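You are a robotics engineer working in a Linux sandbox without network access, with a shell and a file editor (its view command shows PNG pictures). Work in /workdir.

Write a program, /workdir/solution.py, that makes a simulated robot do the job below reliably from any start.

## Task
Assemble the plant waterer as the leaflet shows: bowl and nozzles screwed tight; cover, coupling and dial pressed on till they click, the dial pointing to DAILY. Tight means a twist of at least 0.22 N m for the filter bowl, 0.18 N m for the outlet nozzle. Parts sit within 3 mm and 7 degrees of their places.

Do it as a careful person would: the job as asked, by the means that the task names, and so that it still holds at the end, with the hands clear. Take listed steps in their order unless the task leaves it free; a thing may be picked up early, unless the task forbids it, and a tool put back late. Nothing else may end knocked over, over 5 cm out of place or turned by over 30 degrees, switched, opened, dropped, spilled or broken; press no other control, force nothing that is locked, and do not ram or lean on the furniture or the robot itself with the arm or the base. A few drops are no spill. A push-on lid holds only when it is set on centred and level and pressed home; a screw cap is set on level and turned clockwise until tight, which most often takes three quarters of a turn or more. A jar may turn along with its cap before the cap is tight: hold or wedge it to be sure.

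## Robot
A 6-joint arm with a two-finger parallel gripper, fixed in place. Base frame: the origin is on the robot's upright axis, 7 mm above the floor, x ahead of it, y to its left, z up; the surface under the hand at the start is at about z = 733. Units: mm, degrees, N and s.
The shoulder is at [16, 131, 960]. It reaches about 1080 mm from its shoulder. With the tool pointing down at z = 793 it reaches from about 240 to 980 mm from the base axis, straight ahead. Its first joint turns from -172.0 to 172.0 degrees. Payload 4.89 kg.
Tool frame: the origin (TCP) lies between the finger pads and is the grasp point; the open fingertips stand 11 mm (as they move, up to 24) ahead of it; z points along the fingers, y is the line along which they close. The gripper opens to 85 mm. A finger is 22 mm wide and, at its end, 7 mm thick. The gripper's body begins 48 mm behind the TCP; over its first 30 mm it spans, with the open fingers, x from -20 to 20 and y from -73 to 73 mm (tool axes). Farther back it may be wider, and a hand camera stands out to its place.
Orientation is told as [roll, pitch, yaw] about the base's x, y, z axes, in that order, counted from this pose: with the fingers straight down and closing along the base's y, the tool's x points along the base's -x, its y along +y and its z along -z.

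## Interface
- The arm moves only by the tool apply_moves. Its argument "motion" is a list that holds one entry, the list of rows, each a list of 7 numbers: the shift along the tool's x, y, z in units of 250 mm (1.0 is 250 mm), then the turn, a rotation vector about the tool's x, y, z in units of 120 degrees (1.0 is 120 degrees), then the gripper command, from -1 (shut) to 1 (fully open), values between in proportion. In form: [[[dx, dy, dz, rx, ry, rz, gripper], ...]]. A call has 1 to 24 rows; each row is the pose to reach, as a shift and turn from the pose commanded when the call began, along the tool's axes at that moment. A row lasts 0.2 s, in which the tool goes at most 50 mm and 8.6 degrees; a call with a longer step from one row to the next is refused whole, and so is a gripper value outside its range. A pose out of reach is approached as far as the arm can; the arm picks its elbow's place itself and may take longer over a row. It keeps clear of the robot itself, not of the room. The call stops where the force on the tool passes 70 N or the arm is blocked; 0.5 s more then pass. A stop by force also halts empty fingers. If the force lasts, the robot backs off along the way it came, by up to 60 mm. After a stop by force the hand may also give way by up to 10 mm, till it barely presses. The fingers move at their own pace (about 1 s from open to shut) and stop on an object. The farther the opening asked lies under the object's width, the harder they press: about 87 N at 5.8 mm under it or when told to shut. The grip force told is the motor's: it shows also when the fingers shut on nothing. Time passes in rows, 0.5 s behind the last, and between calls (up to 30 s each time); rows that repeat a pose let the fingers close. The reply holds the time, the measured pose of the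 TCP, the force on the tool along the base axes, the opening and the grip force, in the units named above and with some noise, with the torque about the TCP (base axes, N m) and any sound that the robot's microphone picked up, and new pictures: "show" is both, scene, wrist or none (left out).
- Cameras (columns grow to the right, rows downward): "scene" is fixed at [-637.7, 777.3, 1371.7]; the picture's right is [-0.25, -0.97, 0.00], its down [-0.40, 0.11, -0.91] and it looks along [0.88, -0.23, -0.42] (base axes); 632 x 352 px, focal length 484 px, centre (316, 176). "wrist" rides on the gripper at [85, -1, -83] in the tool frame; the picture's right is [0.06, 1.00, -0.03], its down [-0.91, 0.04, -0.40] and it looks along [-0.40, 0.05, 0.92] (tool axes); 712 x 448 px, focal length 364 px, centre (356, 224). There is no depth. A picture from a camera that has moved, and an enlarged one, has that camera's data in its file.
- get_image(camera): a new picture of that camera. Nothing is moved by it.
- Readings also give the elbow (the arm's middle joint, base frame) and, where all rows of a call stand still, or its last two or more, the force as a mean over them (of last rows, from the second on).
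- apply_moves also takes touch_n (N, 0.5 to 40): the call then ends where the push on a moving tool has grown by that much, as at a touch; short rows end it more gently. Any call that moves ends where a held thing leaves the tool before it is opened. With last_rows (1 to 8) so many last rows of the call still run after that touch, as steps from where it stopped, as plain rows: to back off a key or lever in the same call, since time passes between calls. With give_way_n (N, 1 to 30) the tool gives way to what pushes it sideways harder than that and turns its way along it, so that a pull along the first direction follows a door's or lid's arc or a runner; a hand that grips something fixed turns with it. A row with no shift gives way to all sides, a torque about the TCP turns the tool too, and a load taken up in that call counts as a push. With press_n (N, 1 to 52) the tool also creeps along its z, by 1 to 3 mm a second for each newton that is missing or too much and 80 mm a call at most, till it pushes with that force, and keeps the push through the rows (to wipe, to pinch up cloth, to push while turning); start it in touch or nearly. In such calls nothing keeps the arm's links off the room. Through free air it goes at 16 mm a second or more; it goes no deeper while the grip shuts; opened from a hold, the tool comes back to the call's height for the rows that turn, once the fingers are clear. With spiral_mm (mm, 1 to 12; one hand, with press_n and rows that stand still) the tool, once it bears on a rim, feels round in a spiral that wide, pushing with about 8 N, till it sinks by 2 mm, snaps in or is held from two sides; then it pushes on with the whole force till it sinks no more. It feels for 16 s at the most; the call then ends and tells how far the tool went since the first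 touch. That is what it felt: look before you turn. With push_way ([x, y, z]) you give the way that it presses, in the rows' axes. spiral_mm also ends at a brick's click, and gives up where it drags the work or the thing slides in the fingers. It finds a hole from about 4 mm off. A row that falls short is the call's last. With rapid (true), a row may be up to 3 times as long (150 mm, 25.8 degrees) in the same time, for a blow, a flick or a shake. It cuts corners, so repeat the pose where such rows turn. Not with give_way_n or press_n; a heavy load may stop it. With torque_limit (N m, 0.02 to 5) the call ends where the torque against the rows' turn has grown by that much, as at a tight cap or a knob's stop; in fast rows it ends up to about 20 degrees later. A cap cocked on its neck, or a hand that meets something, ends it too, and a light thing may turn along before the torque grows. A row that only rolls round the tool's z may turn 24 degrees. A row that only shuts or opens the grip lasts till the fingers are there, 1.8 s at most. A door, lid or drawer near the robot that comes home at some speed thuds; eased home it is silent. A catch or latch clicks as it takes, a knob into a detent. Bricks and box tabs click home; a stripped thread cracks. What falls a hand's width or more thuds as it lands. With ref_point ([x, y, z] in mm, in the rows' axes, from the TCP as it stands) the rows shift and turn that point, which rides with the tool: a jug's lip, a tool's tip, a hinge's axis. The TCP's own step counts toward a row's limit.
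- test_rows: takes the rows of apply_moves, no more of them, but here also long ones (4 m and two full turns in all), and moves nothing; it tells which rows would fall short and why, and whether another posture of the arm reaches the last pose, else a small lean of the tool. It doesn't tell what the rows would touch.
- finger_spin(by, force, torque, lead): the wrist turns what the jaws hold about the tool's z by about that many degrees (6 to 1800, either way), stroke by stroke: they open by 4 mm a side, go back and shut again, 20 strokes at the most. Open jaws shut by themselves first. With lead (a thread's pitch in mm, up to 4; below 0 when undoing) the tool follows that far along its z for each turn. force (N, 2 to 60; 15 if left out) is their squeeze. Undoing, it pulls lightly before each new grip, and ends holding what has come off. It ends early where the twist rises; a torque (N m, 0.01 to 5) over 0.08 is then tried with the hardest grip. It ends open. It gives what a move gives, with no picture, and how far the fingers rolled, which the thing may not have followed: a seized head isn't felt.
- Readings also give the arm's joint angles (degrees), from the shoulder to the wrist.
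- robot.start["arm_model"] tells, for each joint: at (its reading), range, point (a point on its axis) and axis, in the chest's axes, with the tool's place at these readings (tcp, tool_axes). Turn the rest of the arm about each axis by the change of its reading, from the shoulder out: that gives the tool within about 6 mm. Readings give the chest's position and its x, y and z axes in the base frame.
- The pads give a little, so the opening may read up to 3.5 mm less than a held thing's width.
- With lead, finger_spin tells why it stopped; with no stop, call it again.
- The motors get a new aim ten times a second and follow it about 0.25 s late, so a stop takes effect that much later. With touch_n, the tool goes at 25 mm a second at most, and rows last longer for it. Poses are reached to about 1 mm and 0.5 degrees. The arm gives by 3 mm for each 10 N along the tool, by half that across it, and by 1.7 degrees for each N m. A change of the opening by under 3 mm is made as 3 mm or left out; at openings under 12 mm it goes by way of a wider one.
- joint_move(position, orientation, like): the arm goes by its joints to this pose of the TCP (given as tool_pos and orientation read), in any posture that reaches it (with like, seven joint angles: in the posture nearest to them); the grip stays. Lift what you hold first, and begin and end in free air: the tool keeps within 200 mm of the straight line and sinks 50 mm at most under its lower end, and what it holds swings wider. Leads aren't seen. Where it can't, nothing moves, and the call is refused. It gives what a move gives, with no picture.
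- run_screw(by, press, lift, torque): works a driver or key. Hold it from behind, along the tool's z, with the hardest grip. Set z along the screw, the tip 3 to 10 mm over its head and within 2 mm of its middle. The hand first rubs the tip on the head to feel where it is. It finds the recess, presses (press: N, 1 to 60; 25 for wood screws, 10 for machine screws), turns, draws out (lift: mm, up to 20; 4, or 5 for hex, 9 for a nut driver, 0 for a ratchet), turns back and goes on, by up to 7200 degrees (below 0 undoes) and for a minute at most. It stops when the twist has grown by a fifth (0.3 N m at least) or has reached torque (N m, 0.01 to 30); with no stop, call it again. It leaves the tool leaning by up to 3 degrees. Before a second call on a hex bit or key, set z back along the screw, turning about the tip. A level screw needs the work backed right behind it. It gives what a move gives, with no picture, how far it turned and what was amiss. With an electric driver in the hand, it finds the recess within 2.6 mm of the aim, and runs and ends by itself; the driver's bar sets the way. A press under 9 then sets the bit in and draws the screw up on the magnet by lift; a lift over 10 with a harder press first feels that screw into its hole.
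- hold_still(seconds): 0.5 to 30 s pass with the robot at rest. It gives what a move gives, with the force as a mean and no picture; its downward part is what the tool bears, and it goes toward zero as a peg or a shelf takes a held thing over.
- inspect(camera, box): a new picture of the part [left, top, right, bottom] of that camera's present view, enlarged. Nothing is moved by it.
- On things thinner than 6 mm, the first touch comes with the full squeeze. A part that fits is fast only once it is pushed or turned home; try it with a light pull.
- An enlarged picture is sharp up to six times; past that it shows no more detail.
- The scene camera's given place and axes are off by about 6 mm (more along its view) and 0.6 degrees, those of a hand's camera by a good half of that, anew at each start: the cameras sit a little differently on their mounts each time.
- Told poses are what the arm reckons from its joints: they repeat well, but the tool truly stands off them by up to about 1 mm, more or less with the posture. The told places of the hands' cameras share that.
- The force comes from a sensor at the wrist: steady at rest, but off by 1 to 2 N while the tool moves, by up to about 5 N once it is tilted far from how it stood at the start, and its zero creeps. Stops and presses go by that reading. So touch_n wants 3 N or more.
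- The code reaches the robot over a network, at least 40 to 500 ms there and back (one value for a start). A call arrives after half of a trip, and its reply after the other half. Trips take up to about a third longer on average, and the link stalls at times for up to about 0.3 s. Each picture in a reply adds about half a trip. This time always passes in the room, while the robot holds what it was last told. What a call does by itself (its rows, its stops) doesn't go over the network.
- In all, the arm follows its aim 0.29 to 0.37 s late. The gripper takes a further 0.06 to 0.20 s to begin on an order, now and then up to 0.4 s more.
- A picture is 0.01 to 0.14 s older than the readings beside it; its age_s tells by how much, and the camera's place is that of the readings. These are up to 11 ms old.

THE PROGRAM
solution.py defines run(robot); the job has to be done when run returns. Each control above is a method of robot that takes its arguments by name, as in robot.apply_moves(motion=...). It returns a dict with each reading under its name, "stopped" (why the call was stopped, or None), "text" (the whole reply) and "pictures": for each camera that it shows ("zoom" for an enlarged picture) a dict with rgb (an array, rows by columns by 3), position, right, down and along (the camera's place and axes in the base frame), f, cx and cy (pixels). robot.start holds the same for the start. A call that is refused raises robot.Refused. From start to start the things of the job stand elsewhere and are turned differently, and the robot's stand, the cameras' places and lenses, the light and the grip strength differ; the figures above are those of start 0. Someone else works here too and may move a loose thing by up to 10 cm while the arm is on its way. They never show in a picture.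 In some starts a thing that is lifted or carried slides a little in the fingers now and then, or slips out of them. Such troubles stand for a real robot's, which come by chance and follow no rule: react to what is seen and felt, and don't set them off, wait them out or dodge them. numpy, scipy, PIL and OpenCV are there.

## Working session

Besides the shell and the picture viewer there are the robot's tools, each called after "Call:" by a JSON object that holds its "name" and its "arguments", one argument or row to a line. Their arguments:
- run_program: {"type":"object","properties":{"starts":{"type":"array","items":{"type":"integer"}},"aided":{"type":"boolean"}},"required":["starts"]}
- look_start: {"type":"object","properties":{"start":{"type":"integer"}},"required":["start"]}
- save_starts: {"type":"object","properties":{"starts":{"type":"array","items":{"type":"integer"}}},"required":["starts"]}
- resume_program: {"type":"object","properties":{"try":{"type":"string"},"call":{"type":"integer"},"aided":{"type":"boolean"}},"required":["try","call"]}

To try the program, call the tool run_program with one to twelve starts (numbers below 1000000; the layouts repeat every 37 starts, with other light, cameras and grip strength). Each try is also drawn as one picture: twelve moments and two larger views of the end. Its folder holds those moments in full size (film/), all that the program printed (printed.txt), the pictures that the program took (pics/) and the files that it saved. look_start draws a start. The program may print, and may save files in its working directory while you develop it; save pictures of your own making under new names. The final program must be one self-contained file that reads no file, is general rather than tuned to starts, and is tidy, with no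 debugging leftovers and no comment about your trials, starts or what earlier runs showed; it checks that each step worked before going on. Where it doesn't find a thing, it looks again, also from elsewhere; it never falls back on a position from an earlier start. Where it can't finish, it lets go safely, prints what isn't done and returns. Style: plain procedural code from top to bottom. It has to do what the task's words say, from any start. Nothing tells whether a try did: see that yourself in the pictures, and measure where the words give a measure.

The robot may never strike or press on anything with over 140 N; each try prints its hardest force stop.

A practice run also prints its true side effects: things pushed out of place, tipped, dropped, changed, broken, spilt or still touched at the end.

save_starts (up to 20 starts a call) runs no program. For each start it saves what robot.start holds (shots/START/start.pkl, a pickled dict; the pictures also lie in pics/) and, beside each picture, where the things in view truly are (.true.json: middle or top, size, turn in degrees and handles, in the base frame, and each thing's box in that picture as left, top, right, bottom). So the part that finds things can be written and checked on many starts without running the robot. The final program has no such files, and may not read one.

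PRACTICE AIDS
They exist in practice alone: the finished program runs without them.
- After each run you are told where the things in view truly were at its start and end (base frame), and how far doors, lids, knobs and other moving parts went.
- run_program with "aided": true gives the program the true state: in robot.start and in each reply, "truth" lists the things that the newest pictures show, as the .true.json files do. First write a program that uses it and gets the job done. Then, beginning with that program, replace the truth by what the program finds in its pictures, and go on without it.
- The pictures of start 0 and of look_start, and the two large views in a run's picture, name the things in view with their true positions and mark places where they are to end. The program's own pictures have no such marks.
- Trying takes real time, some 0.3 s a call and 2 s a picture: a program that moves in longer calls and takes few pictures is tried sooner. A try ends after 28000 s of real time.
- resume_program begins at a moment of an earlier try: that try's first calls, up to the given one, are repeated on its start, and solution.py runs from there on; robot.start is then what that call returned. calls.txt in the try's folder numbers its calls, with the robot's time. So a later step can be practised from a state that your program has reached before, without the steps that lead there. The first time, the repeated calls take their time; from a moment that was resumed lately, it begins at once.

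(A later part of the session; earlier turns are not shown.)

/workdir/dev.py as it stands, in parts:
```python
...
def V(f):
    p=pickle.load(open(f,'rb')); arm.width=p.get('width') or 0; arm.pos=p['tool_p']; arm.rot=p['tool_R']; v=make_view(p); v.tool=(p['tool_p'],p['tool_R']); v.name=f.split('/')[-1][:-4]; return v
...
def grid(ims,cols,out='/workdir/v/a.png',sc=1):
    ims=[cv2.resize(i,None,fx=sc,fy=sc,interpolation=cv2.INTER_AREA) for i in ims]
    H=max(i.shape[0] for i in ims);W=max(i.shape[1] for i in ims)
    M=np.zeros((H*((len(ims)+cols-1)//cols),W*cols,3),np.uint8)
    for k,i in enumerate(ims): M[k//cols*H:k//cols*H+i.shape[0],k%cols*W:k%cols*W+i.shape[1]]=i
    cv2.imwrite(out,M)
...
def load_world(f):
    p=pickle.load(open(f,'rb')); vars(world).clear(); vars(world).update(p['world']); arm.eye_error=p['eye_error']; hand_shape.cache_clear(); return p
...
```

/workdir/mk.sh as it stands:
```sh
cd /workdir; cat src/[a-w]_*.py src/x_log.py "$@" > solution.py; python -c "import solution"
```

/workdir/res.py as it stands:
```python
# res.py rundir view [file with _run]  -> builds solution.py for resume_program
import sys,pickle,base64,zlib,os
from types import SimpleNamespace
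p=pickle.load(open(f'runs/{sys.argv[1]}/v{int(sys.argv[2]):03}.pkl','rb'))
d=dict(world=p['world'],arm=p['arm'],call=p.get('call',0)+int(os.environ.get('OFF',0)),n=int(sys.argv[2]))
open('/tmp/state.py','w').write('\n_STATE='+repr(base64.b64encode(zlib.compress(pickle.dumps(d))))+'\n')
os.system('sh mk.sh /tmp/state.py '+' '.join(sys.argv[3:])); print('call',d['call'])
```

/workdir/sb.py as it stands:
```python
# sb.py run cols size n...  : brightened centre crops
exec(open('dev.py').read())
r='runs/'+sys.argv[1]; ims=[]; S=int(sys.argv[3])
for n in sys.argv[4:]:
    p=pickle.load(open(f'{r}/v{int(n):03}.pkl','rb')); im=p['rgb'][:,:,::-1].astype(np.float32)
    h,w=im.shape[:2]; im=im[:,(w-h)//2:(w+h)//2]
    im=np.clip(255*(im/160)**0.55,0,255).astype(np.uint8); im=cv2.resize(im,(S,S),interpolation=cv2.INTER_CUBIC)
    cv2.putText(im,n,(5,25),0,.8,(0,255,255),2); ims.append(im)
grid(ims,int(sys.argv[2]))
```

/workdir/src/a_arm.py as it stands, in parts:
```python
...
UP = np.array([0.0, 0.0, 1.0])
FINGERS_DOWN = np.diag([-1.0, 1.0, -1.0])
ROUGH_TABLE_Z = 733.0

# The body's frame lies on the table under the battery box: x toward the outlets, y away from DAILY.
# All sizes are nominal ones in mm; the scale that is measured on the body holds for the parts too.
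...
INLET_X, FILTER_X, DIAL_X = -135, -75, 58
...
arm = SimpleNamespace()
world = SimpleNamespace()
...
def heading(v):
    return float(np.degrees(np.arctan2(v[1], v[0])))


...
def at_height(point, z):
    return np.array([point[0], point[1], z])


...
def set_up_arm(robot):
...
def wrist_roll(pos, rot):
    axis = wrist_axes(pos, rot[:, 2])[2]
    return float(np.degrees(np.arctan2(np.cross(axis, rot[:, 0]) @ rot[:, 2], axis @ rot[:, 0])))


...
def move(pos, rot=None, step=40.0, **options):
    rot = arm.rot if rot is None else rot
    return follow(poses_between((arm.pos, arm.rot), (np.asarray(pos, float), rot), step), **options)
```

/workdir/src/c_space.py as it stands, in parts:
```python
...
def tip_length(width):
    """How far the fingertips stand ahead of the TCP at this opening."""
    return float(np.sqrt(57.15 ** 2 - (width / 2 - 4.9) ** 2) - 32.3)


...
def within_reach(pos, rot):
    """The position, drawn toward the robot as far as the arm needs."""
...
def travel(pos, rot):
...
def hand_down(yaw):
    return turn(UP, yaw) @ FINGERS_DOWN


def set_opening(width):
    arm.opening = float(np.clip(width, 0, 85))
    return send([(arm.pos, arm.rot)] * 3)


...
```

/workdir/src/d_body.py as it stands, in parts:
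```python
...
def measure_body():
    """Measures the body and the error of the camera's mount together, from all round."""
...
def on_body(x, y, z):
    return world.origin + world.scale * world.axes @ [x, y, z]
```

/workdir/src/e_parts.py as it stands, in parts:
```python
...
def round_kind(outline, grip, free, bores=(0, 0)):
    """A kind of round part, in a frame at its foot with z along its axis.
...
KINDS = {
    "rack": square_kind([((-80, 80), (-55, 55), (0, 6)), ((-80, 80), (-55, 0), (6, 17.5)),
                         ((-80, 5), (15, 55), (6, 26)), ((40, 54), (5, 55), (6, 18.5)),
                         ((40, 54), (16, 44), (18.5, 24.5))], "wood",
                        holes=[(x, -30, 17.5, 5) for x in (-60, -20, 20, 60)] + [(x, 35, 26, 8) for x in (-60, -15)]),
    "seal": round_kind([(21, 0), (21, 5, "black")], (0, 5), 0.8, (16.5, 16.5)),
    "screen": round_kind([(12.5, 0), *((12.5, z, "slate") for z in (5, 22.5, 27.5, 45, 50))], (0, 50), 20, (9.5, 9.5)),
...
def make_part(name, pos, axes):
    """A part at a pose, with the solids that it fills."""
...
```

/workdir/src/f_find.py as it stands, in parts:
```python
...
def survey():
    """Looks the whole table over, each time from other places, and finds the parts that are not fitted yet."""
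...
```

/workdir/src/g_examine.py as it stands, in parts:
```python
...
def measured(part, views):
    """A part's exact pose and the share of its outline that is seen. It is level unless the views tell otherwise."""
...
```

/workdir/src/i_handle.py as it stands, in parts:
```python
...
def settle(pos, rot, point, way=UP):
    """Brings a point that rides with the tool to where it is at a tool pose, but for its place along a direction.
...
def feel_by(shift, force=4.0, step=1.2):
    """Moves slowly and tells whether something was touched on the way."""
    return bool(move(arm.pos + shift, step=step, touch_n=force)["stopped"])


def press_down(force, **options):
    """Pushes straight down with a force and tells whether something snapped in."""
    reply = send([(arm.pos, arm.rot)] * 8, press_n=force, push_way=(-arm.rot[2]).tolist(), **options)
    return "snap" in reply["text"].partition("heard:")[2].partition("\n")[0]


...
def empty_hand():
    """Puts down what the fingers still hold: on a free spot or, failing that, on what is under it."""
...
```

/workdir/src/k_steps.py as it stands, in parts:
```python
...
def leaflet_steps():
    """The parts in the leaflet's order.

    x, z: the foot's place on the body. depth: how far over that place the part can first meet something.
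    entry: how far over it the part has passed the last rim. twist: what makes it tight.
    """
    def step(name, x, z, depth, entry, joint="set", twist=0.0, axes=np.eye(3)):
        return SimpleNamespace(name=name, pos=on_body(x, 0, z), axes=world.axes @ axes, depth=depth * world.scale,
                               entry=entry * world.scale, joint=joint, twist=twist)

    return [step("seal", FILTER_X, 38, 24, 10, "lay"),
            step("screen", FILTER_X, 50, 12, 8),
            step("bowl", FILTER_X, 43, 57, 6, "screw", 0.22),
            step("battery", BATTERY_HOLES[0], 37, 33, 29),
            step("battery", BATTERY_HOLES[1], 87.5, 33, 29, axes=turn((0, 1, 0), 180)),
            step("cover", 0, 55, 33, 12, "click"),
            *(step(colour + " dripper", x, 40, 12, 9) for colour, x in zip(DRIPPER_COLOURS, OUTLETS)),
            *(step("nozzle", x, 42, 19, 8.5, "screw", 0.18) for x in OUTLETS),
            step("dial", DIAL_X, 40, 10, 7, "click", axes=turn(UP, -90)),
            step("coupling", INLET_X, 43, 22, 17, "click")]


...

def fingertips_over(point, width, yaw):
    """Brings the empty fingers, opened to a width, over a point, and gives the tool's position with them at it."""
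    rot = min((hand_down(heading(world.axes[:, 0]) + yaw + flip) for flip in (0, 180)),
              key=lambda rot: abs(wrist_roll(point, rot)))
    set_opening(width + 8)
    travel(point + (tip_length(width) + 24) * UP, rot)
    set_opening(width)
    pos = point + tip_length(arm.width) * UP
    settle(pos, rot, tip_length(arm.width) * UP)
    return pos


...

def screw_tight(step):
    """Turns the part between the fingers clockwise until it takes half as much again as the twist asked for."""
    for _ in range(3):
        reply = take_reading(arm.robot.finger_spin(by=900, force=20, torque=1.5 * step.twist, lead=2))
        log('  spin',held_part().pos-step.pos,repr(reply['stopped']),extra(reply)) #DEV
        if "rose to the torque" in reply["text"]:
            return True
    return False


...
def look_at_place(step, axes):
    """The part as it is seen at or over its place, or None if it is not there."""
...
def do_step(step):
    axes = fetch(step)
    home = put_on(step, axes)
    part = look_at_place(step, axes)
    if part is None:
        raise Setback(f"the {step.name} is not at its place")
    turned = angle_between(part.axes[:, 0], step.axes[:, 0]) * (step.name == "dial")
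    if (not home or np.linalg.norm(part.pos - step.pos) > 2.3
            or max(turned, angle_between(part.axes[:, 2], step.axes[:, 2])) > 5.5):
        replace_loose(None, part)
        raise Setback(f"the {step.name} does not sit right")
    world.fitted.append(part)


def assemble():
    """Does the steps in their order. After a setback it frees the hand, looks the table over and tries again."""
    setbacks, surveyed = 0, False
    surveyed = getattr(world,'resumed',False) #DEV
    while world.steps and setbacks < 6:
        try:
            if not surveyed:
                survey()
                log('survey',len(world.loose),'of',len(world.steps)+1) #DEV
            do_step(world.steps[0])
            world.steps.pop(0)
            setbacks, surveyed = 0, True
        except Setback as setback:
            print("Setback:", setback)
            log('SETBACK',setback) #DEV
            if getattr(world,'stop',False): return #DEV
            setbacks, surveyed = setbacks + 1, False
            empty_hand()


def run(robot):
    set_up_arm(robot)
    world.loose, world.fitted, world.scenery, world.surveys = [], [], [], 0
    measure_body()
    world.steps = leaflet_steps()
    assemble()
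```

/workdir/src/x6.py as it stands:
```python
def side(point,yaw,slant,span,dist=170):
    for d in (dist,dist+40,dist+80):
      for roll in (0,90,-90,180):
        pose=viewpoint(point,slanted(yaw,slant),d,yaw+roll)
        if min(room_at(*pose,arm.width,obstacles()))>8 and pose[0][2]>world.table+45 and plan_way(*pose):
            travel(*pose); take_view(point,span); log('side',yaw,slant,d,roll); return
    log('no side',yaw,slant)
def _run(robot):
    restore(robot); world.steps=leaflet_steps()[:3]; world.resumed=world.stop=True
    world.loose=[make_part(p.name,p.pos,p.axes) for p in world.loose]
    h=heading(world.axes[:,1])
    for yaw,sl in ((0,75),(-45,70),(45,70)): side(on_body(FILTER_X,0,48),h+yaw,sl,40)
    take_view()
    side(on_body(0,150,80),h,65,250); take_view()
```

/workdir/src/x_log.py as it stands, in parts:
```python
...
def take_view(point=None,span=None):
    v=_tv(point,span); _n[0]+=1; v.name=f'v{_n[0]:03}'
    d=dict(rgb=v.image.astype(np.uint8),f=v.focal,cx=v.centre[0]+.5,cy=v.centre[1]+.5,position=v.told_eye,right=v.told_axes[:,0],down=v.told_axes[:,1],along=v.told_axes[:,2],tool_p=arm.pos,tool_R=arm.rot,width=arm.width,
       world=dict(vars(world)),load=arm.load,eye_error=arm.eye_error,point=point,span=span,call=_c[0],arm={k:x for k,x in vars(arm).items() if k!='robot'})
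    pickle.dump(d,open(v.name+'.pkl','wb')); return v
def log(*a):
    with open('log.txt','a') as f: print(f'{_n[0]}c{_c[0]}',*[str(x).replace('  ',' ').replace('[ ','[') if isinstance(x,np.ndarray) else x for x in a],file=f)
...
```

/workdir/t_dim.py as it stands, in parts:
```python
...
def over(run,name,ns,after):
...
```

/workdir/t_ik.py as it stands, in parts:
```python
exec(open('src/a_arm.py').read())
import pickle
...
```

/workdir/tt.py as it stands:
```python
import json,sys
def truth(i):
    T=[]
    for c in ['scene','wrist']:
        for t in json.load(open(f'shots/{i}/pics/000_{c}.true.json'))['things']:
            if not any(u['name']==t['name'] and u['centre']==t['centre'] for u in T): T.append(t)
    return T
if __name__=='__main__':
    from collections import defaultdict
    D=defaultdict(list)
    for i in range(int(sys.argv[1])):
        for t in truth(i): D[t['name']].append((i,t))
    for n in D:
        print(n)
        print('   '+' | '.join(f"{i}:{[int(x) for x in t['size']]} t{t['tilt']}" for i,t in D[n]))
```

View /workdir/v/a.png

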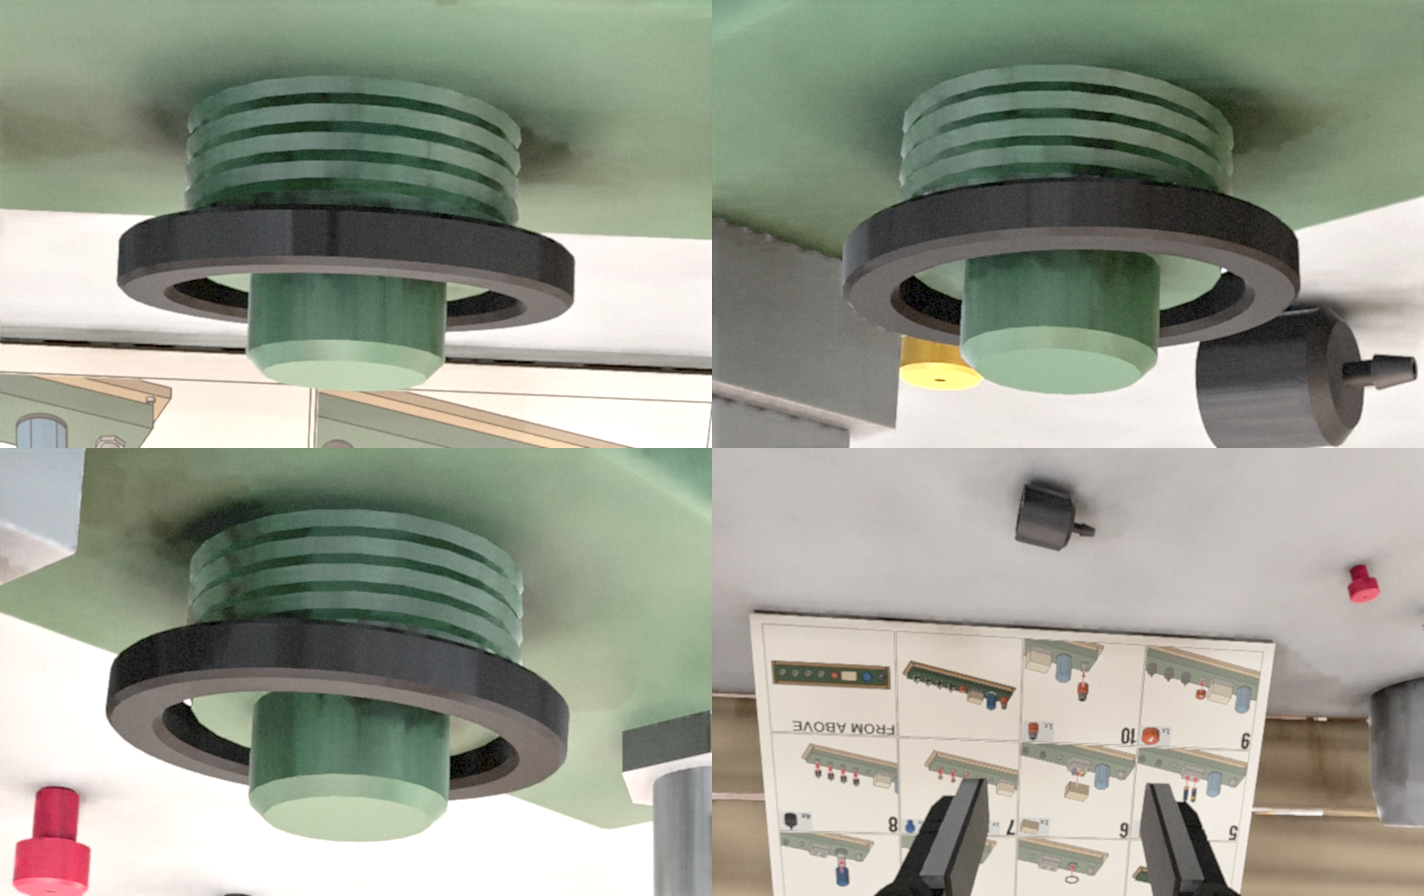

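```bash
cd /workdir && python - <<'E'
exec(open('dev.py').read())
im=cv2.imread('runs/015_start0/film.png'); print(im.shape)
p=pickle.load(open('runs/015_start0/v047.pkl','rb')); a=p['rgb'][::-1,::-1,::-1]
b=cv2.imread('start0/pics/000_wrist.png'); print(b.shape)
grid([np.ascontiguousarray(a),im[-448:,-712:]],2)
E
cat start0/pics/000_wrist.json | head -c 1500; ls shots/0/pics; python -c "
import json; d=json.load(open('/workdir/shots/0/pics/000_scene.true.json')); print(type(d), [t for t in (d if isinstance(d,list) else d.get('things',d)) if 'seal' in str(t) or 'water' in str(t)])"
```

```text
(1000, 1280, 3)
(448, 712, 3)
{"position": [385.4, 278.4, 1124.4], "right": [-0.0567, 0.998, 0.0271], "down": [0.915, 0.041, 0.4015], "along": [0.3996, 0.0475, -0.9155], "f": 363.7, "cx": 356.0, "cy": 224.0, "age_s": 0.111}000_scene.json
000_scene.png
000_scene.true.json
000_wrist.json
000_wrist.png
000_wrist.true.json
<class 'dict'> [{'name': 'filter seal', 'centre': [412.0, 618.0, 754.0], 'size': [41.0, 41.0, 5.0], 'yaw': -49.0, 'tilt': 0, 'foot_top_z': [752.0, 757.0], 'box': [266, 217, 283, 227]}]
```

View /workdir/v/a.png

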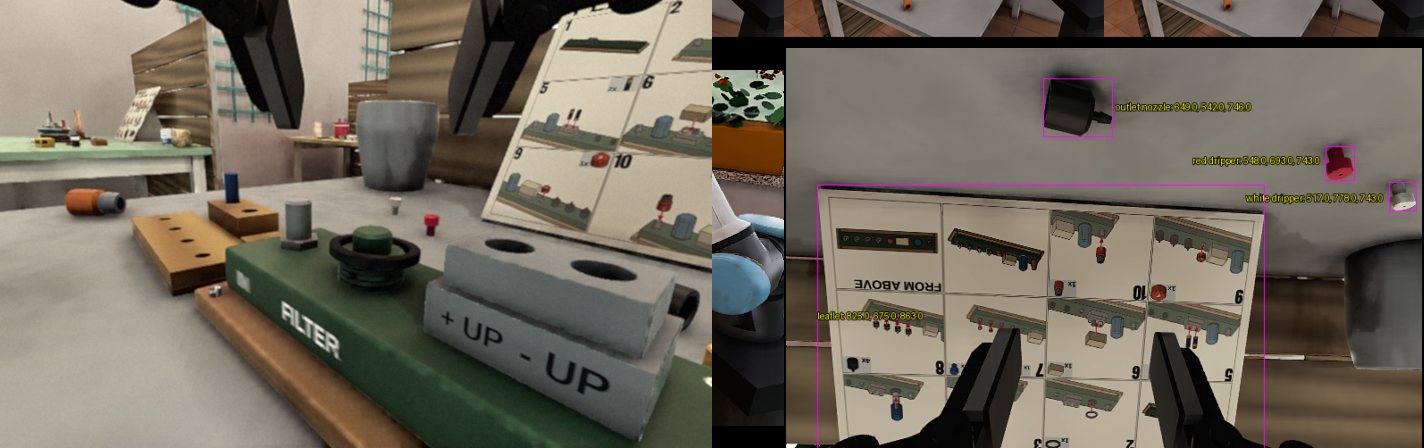

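```bash
cd /workdir && python - <<'E'
s=open('src/x6.py').read()
s=s[:s.index('    h=heading')]+'''    h=heading(world.axes[:,1]); st=world.steps[0]; top=st.pos+5*world.scale*UP
    def sides():
        for yaw,sl in ((-45,72),(45,72)): side(on_body(FILTER_X,0,46),h+yaw,sl,36)
    sides()
    side(np.array([825,675,930.])-50*world.axes[:,0]*0,h,70,130,260)
    pos=fingertips_over(top,35.5*world.scale,45)
    feel_by(at_height(arm.pos,pos[2]-2)-arm.pos); log('touch',arm.pos-pos)
    for force in (8,15,25,35,50):
        c=press_down(force); log('   press',c,arm.pos-pos,arm.force,arm.torque,arm.width)
    move(at_height(arm.pos,pos[2]+40),step=5)
    sides()
'''
open('src/x6.py','w').write(s)
E
python res.py 014_start0 53 src/x6.py
```

```text
call 159
```

Call:
{"name": "resume_program", "arguments": {
  "try": "014_start0",
  "call": 159
}}

```text
start 0: the program ran to its end; ended at 345 s after 26 calls; force stops 0; side effects: none; picture: runs/016_start0/film.png
truly, at the start (base frame, mm): filter seal middle [412.0, 618.0, 754.0], turned -49.0 degrees; filter screen middle [948.0, 225.0, 758.0], turned 31.0 degrees; timer battery middle [293.0, 435.0, 758.0], turned 11.0 degrees; timer battery middle [347.0, 700.0, 764.0], turned -49.0 degrees; blue dripper middle [508.0, 395.0, 743.0], turned -148.0 degrees; red dripper middle [548.0, 693.0, 743.0], turned 65.0 degrees; yellow dripper middle [633.0, 476.0, 743.0], turned -7.0 degrees; white dripper middle [517.0, 778.0, 743.0], turned -15.0 degrees; filter bowl middle [886.0, 282.0, 754.0], turned -28.0 degrees; battery cover middle [788.0, 350.0, 751.0], turned -53.0 degrees; timer dial middle [842.0, 54.0, 742.0], turned 101.0 degrees; hose coupling middle [188.0, 722.0, 748.0], turned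 5.0 degrees; outlet nozzle middle [649.0, 542.0, 746.0], turned -61.0 degrees; outlet nozzle middle [917.0, 119.0, 746.0], turned 136.0 degrees; outlet nozzle middle [696.0, 419.0, 746.0], turned -58.0 degrees; outlet nozzle middle [520.0, 269.0, 746.0], turned 114.0 degrees
truly, at the end (base frame, mm): filter seal middle [489.0, 497.0, 773.0], turned -145.0 degrees; timer battery middle [293.0, 435.0, 758.0], turned 11.0 degrees; timer battery middle [347.0, 700.0, 764.0], turned -49.0 degrees; blue dripper middle [508.0, 395.0, 743.0], turned -148.0 degrees; red dripper middle [548.0, 693.0, 743.0], turned 65.0 degrees; white dripper middle [517.0, 778.0, 743.0], turned -15.0 degrees; battery cover middle [788.0, 350.0, 751.0], turned -53.0 degrees; timer dial middle [842.0, 54.0, 742.0], turned 101.0 degrees; hose coupling middle [188.0, 722.0, 748.0], turned 5.0 degrees; outlet nozzle middle [649.0, 542.0, 746.0], turned -61.0 degrees; outlet nozzle middle [520.0, 269.0, 746.0], turned 114.0 degrees; parts block middle [360.0, 633.0, 746.0], turned -49.0 degrees; leaflet middle [825.0, 675.0, 863.0], turned -46.0 degrees
```

```bash
cd /workdir && cat runs/016_start0/log.txt; python - <<'E'
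exec(open('dev.py').read())
ims=[]
for n in (54,55,57,58,56):
    try: p=pickle.load(open(f'runs/016_start0/v{n:03}.pkl','rb'))
    except: continue
    ims.append(np.clip(255*(p['rgb'][::-1,::-1,::-1]/(180 if n!=56 else 255))**.6,0,255).astype(np.uint8))
grid(ims,2,sc=.8)
E
```

```text
54c163 side -0.17878538041316716 72 170 0
55c165 side 89.82121461958684 72 170 0
56c168 side 44.82121461958683 70 260 0
56c174 touch [-0.1 -0.1 8.0]
56c175    press False [-0.2 0.3 7.1] [-1.3 -1.9 6.8] [0.0 0.1 -0.0] 34.4
56c176    press False [-0.2 0.0 6.2] [-2.9 -2.5 14.7] [-0.1 0.1 -0.1] 34.8
56c177    press False [-0.3 0.1 5.5] [-4.7 -4.3 23.9] [-0.1 0.3 -0.0] 35.2
56c178    press False [-0.5 0.6 -1.2] [-8.3 -5.7 33.1] [-0.3 0.1 -0.0] 35.2
56c179    press False [-0.5 0.9 -1.4] [-11.2 -7.9 49.8] [-0.5 0.2 -0.0] 36.0
57c183 side -0.17878538041316716 72 170 0
58c185 side 89.82121461958684 72 170 0
58c185 END wall 33 cpu 1
```

View /workdir/v/a.png

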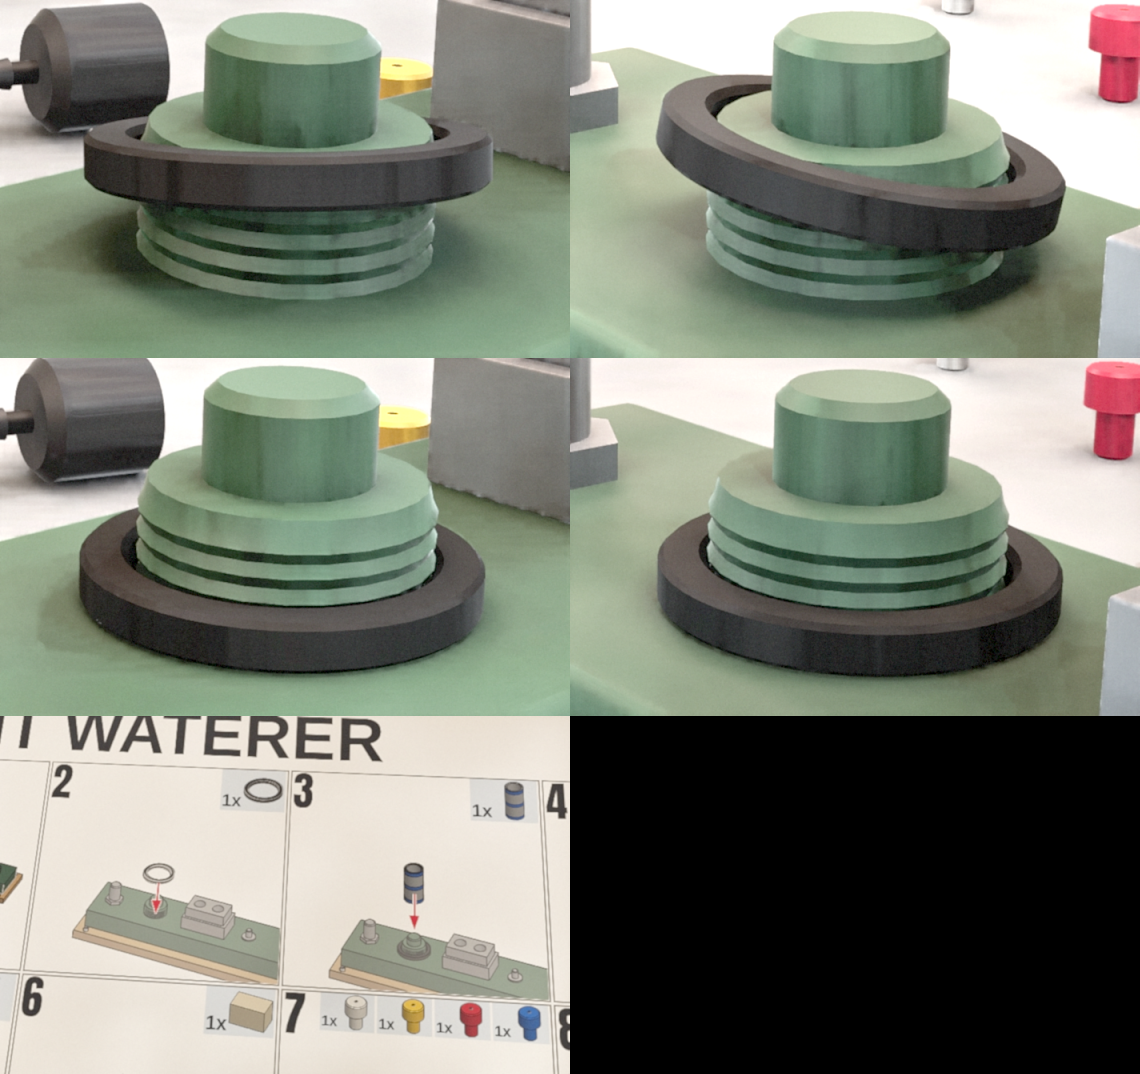

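```bash
cd /workdir && python - <<'E'
s=open('src/k_steps.py').read()
a=s.index('def fingertips_over'); b=s.index('def screw_tight')
s=s[:a]+'''def reach_down_to(point, width, yaw):
    """Lowers the empty fingers, opened to a width, till their tips are at a point or touch something.

    Gives the tool's position with the tips at the point.
    """
    rot = min((hand_down(heading(world.axes[:, 0]) + yaw + flip) for flip in (0, 180)),
              key=lambda rot: abs(wrist_roll(point, rot)))
    pos = point + tip_length(width) * UP
    travel(pos + 26 * UP, rot)
    set_opening(width)
    settle(pos, rot, tip_length(width) * UP)
    feel_by(at_height(arm.pos, pos[2]) - arm.pos, step=2)
    return pos


def seat_seal(step):
    """Centres the seal round the filter's neck, pushes it down the thread and tells whether it lies flat."""
    seal = KINDS["seal"]
    for _ in range(3):
        for yaw in (45, 135):
            pos = reach_down_to(step.pos + 2 * UP, (2 * seal.radius + 18) * world.scale, yaw)
            set_opening(2 * seal.radius * world.scale + 0.5)
            log('  centre',arm.pos-pos,arm.width/world.scale); take_view(step.pos,70) #DEV
            set_opening(arm.width + 8)
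            move(pos + 26 * UP, step=8)
        flat = 0
        for yaw in (135, 45, 135, 45):
            pos = reach_down_to(step.pos + (seal.height * world.scale - 1) * UP, (2 * seal.through + 2.5) * world.scale, yaw)
            log('  seal',arm.pos-pos,round(arm.width/world.scale,1),world.settled) #DEV
            for force in (12, 25, 36, 48):
                if arm.pos[2] - pos[2] > 1.8:
                    press_down(force)
                    log('   press',arm.pos-pos,arm.force) #DEV
            flat = (flat + 1) * (arm.pos[2] - pos[2] < 2.3)
            move(pos + 26 * UP, step=5)
            if flat == 2:
                return True
    return False


'''+s[b:]
open('src/k_steps.py','w').write(s)
s=open('src/x6.py').read()
s=s[:s.index('    h=heading')]+'''    st=world.steps.pop(0); log(seat_seal(st)); world.fitted.append(look_at_place(st,st.axes))
    assemble()
    side(on_body(FILTER_X,0,46),heading(world.axes[:,1]),72,45)
'''
open('src/x6.py','w').write(s)
E
python res.py 016_start0 58 src/x6.py
```

```text
call 185
```

Call:
{"name": "resume_program", "arguments": {
  "try": "016_start0",
  "call": 185
}}

```text
start 0: the program ran to its end; ended at 747 s after 137 calls; force stops 0; side effects: none; picture: runs/017_start0/film.png
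truly, at the start (base frame, mm): filter seal middle [412.0, 618.0, 754.0], turned -49.0 degrees; filter screen middle [948.0, 225.0, 758.0], turned 31.0 degrees; timer battery middle [293.0, 435.0, 758.0], turned 11.0 degrees; timer battery middle [347.0, 700.0, 764.0], turned -49.0 degrees; blue dripper middle [508.0, 395.0, 743.0], turned -148.0 degrees; red dripper middle [548.0, 693.0, 743.0], turned 65.0 degrees; yellow dripper middle [633.0, 476.0, 743.0], turned -7.0 degrees; white dripper middle [517.0, 778.0, 743.0], turned -15.0 degrees; filter bowl middle [886.0, 282.0, 754.0], turned -28.0 degrees; battery cover middle [788.0, 350.0, 751.0], turned -53.0 degrees; timer dial middle [842.0, 54.0, 742.0], turned 101.0 degrees; hose coupling middle [188.0, 722.0, 748.0], turned 5.0 degrees; outlet nozzle middle [649.0, 542.0, 746.0], turned -61.0 degrees; outlet nozzle middle [917.0, 119.0, 746.0], turned 136.0 degrees; outlet nozzle middle [696.0, 419.0, 746.0], turned -58.0 degrees; outlet nozzle middle [520.0, 269.0, 746.0], turned 114.0 degrees
truly, at the end (base frame, mm): filter seal middle [489.0, 497.0, 773.0], turned -145.0 degrees; timer battery middle [293.0, 435.0, 758.0], turned 11.0 degrees; timer battery middle [347.0, 700.0, 764.0], turned -49.0 degrees; blue dripper middle [508.0, 395.0, 743.0], turned -148.0 degrees; red dripper middle [548.0, 693.0, 743.0], turned 65.0 degrees; white dripper middle [517.0, 778.0, 743.0], turned -15.0 degrees; filter bowl middle [489.0, 497.0, 808.0], turned -2.0 degrees; battery cover middle [788.0, 350.0, 751.0], turned -53.0 degrees; hose coupling middle [188.0, 722.0, 748.0], turned 5.0 degrees; outlet nozzle middle [649.0, 542.0, 746.0], turned -61.0 degrees; outlet nozzle middle [696.0, 419.0, 746.0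], turned -58.0 degrees; outlet nozzle middle [520.0, 269.0, 746.0], turned 114.0 degrees; parts block middle [360.0, 633.0, 746.0], turned -49.0 degrees; leaflet middle [825.0, 675.0, 863.0], turned -46.0 degrees
```

```bash
cd /workdir && cat runs/017_start0/log.txt | grep -v "examine\|pick \|grip "; grep spiral runs/01[47]_start0/trace.txt | cut -d']' -f6- | cut -c1-300 | head -4
```

```text
58c192   centre [-0.6 0.7 1.0] 42.158839260921596
59c201   centre [0.2 -0.2 1.0] 42.158839260921596
60c208   seal [0.9 0.0 0.7] 35.2 s0.4
60c212   seal [0.0 0.2 0.6] 35.2 s0.1
60c213 True
62c219   seat [0.1 1.0 -2.0] 0.0 0.0 sh1.00/1.00
68c238   load [0.3 -0.1 -0.6] [-0.1 -0.9 -0.0] sh0.82/0.82 f51  
68c242   put s0.4 [-0.3 0.1 -0.3] [-0.5 0.1 -0.3]
69c243   home True [-0.3 0.1 -0.3]
71c251   seat [-0.3 -0.2 -0.2] 0.0 0.0 sh0.90/0.90
77c273   load [-3.5 0.3 2.4] [-0.0 -2.0 0.0] sh0.87/0.87 f66 SLID 
77c275   down [-0.3 -0.6 1.9]
83c300   load [0.1 -0.4 -0.3] [-0.0 -0.4 -0.0] sh0.62/0.62 f49  
83c306   put s0.5 [0.1 -0.3 7.3] [-0.2 -3.3 -4.3]
84c308   spiral [0.2 -0.2 7.2] [2.8  4.1 10.1]
84c309   spiral [0.2 -0.4 7.0] [-0.6 0.2 6.2]
84c310   spin [1.1 -1.3 3.7] None mean force: [-1.34, -1.2, -0.61] | fingers rolled: 900.0 | strokes: 6
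84c311   spin [0.5 -1.0 2.5] 'the twist at the wrist rose to the torque asked for' mean force: [-1.08, -0.54, -1.07] | fingers rolled: 39.0 | strokes: 2 | stopped: the twist at the wrist rose to the torque asked for
84c311   home True [0.5 -1.0 2.5]
86c319   seat [0.1 -0.0 0.7] 0.0 0.0 sh0.71/0.71
87c322 side 44.82121461958683 72 170 0
87c322 END wall 291 cpu 11
 40.8 63.4 mean force: [-0.22, -1.72, 6.51] | the tool went since the first touch: [0.3, -0.6, -3.6] | stopped in row 8: it sank and bears again, or is held from two sides; the commanded pose is now the measured one
 40.8 64.0 mean force: [-1.7, -2.23, 5.62] | the tool went since the first touch: [0.0, 0.0, 0.0] | stopped in row 8: it sank and bears again, or is held from two sides; the commanded pose is now the measured one
 40.8 64.3 mean force: [-1.76, -0.97, 6.67] | the tool went since the first touch: [0.0, 0.0, 0.0] | stopped in row 8: it sank and bears again, or is held from two sides; the commanded pose is now the measured one
 40.8 64.1 mean force: [-2.65, -2.68, 6.52] | the tool went since the first touch: [0.0, 0.0, 0.0] | stopped in row 8: it sank and bears again, or is held from two sides; the commanded pose is now the measured one
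```

```bash
cd /workdir && python - <<'E'
s=open('src/e_parts.py').read()
s=s.replace('''round_kind([(21, 0), (21, 5, "black")], (0, 5), 0.8, (16.5, 16.5))''','''round_kind([(21, 0), (21, 4.3, "black"), (20.3, 5, "black")], (0, 5), 0.8, (16.3, 16.7))''')
open('src/e_parts.py','w').write(s)
s=open('src/k_steps.py').read()
s=s.replace('FILTER_X, 43, 57, 6,','FILTER_X, 43, 57, 9,').replace('2 * seal.through + 2.5','2 * seal.through + 3').replace('''"rose to the torque" in reply["text"]''','''"torque asked for" in (reply["stopped"] or "")''').replace('part.pos - step.pos) > 2.3','part.pos - step.pos) > 2.8')
a=s.index('def assemble')
s=s[:a]+'''def assemble():
    """Does the steps in their order. After a setback it frees the hand, looks the table over and tries again."""
    setbacks = 0
    while world.steps != [] and setbacks < TRIES_PER_STEP:
        try:
            if world.steps is None:
                measure_body()
                world.steps = leaflet_steps()
            if setbacks or not world.surveys:
                survey()
                log('survey',len(world.loose),'of',len(world.steps)+1) #DEV
            do_step(world.steps[0])
            world.steps.pop(0)
            setbacks = 0
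        except (Setback, arm.robot.Refused) as setback:
            print("Setback:", setback)
            log('SETBACK',setback) #DEV
            if getattr(world,'stop',False): return #DEV
            setbacks += 1
            empty_hand()


def run(robot):
    set_up_arm(robot)
    world.loose, world.fitted, world.scenery, world.surveys, world.steps = [], [], [], 0, None
    assemble()
    move(within_reach(at_height(arm.pos, max(arm.pos[2], ROUGH_TABLE_Z + 250)), arm.rot))
    if world.steps is None:
        print("Nothing is done: the waterer's body was not found.")
    elif world.steps:
        print("Not fitted:", ", ".join(step.name for step in world.steps))
    else:
        print("The waterer is assembled.")
'''
open('src/k_steps.py','w').write(s)
s=open('src/a_arm.py').read()
s=s.replace('ROUGH_TABLE_Z = 733.0\n','ROUGH_TABLE_Z = 733.0\nTRIES_PER_STEP = 4\n')
open('src/a_arm.py','w').write(s)
E
cat > /tmp/d.py <<'E'
__name__='x'
exec(open('t_dim.py').read())
R=25
over('013_start0','seal',(34,36),37)
vs=[]
for n in (61,62):
    f=f'runs/017_start0/v{n:03}.pkl'; p=pickle.load(open(f,'rb')); vars(arm).update(p['arm']); vs.append(V(f))
load_world('runs/017_start0/v060.pkl'); st=leaflet_steps()[0]
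q,s=measured(make_part('seal',st.pos,st.axes),vs); print(q.pos-st.pos,s)
E
python /tmp/d.py; sh mk.sh
```

```text
seal (34, 36) share 0.81 0.91 rawtilt 0.7 foot [-218.16   30.73   18.73]
[ 0.35  0.22 -0.39] 0.8138297872340425
```

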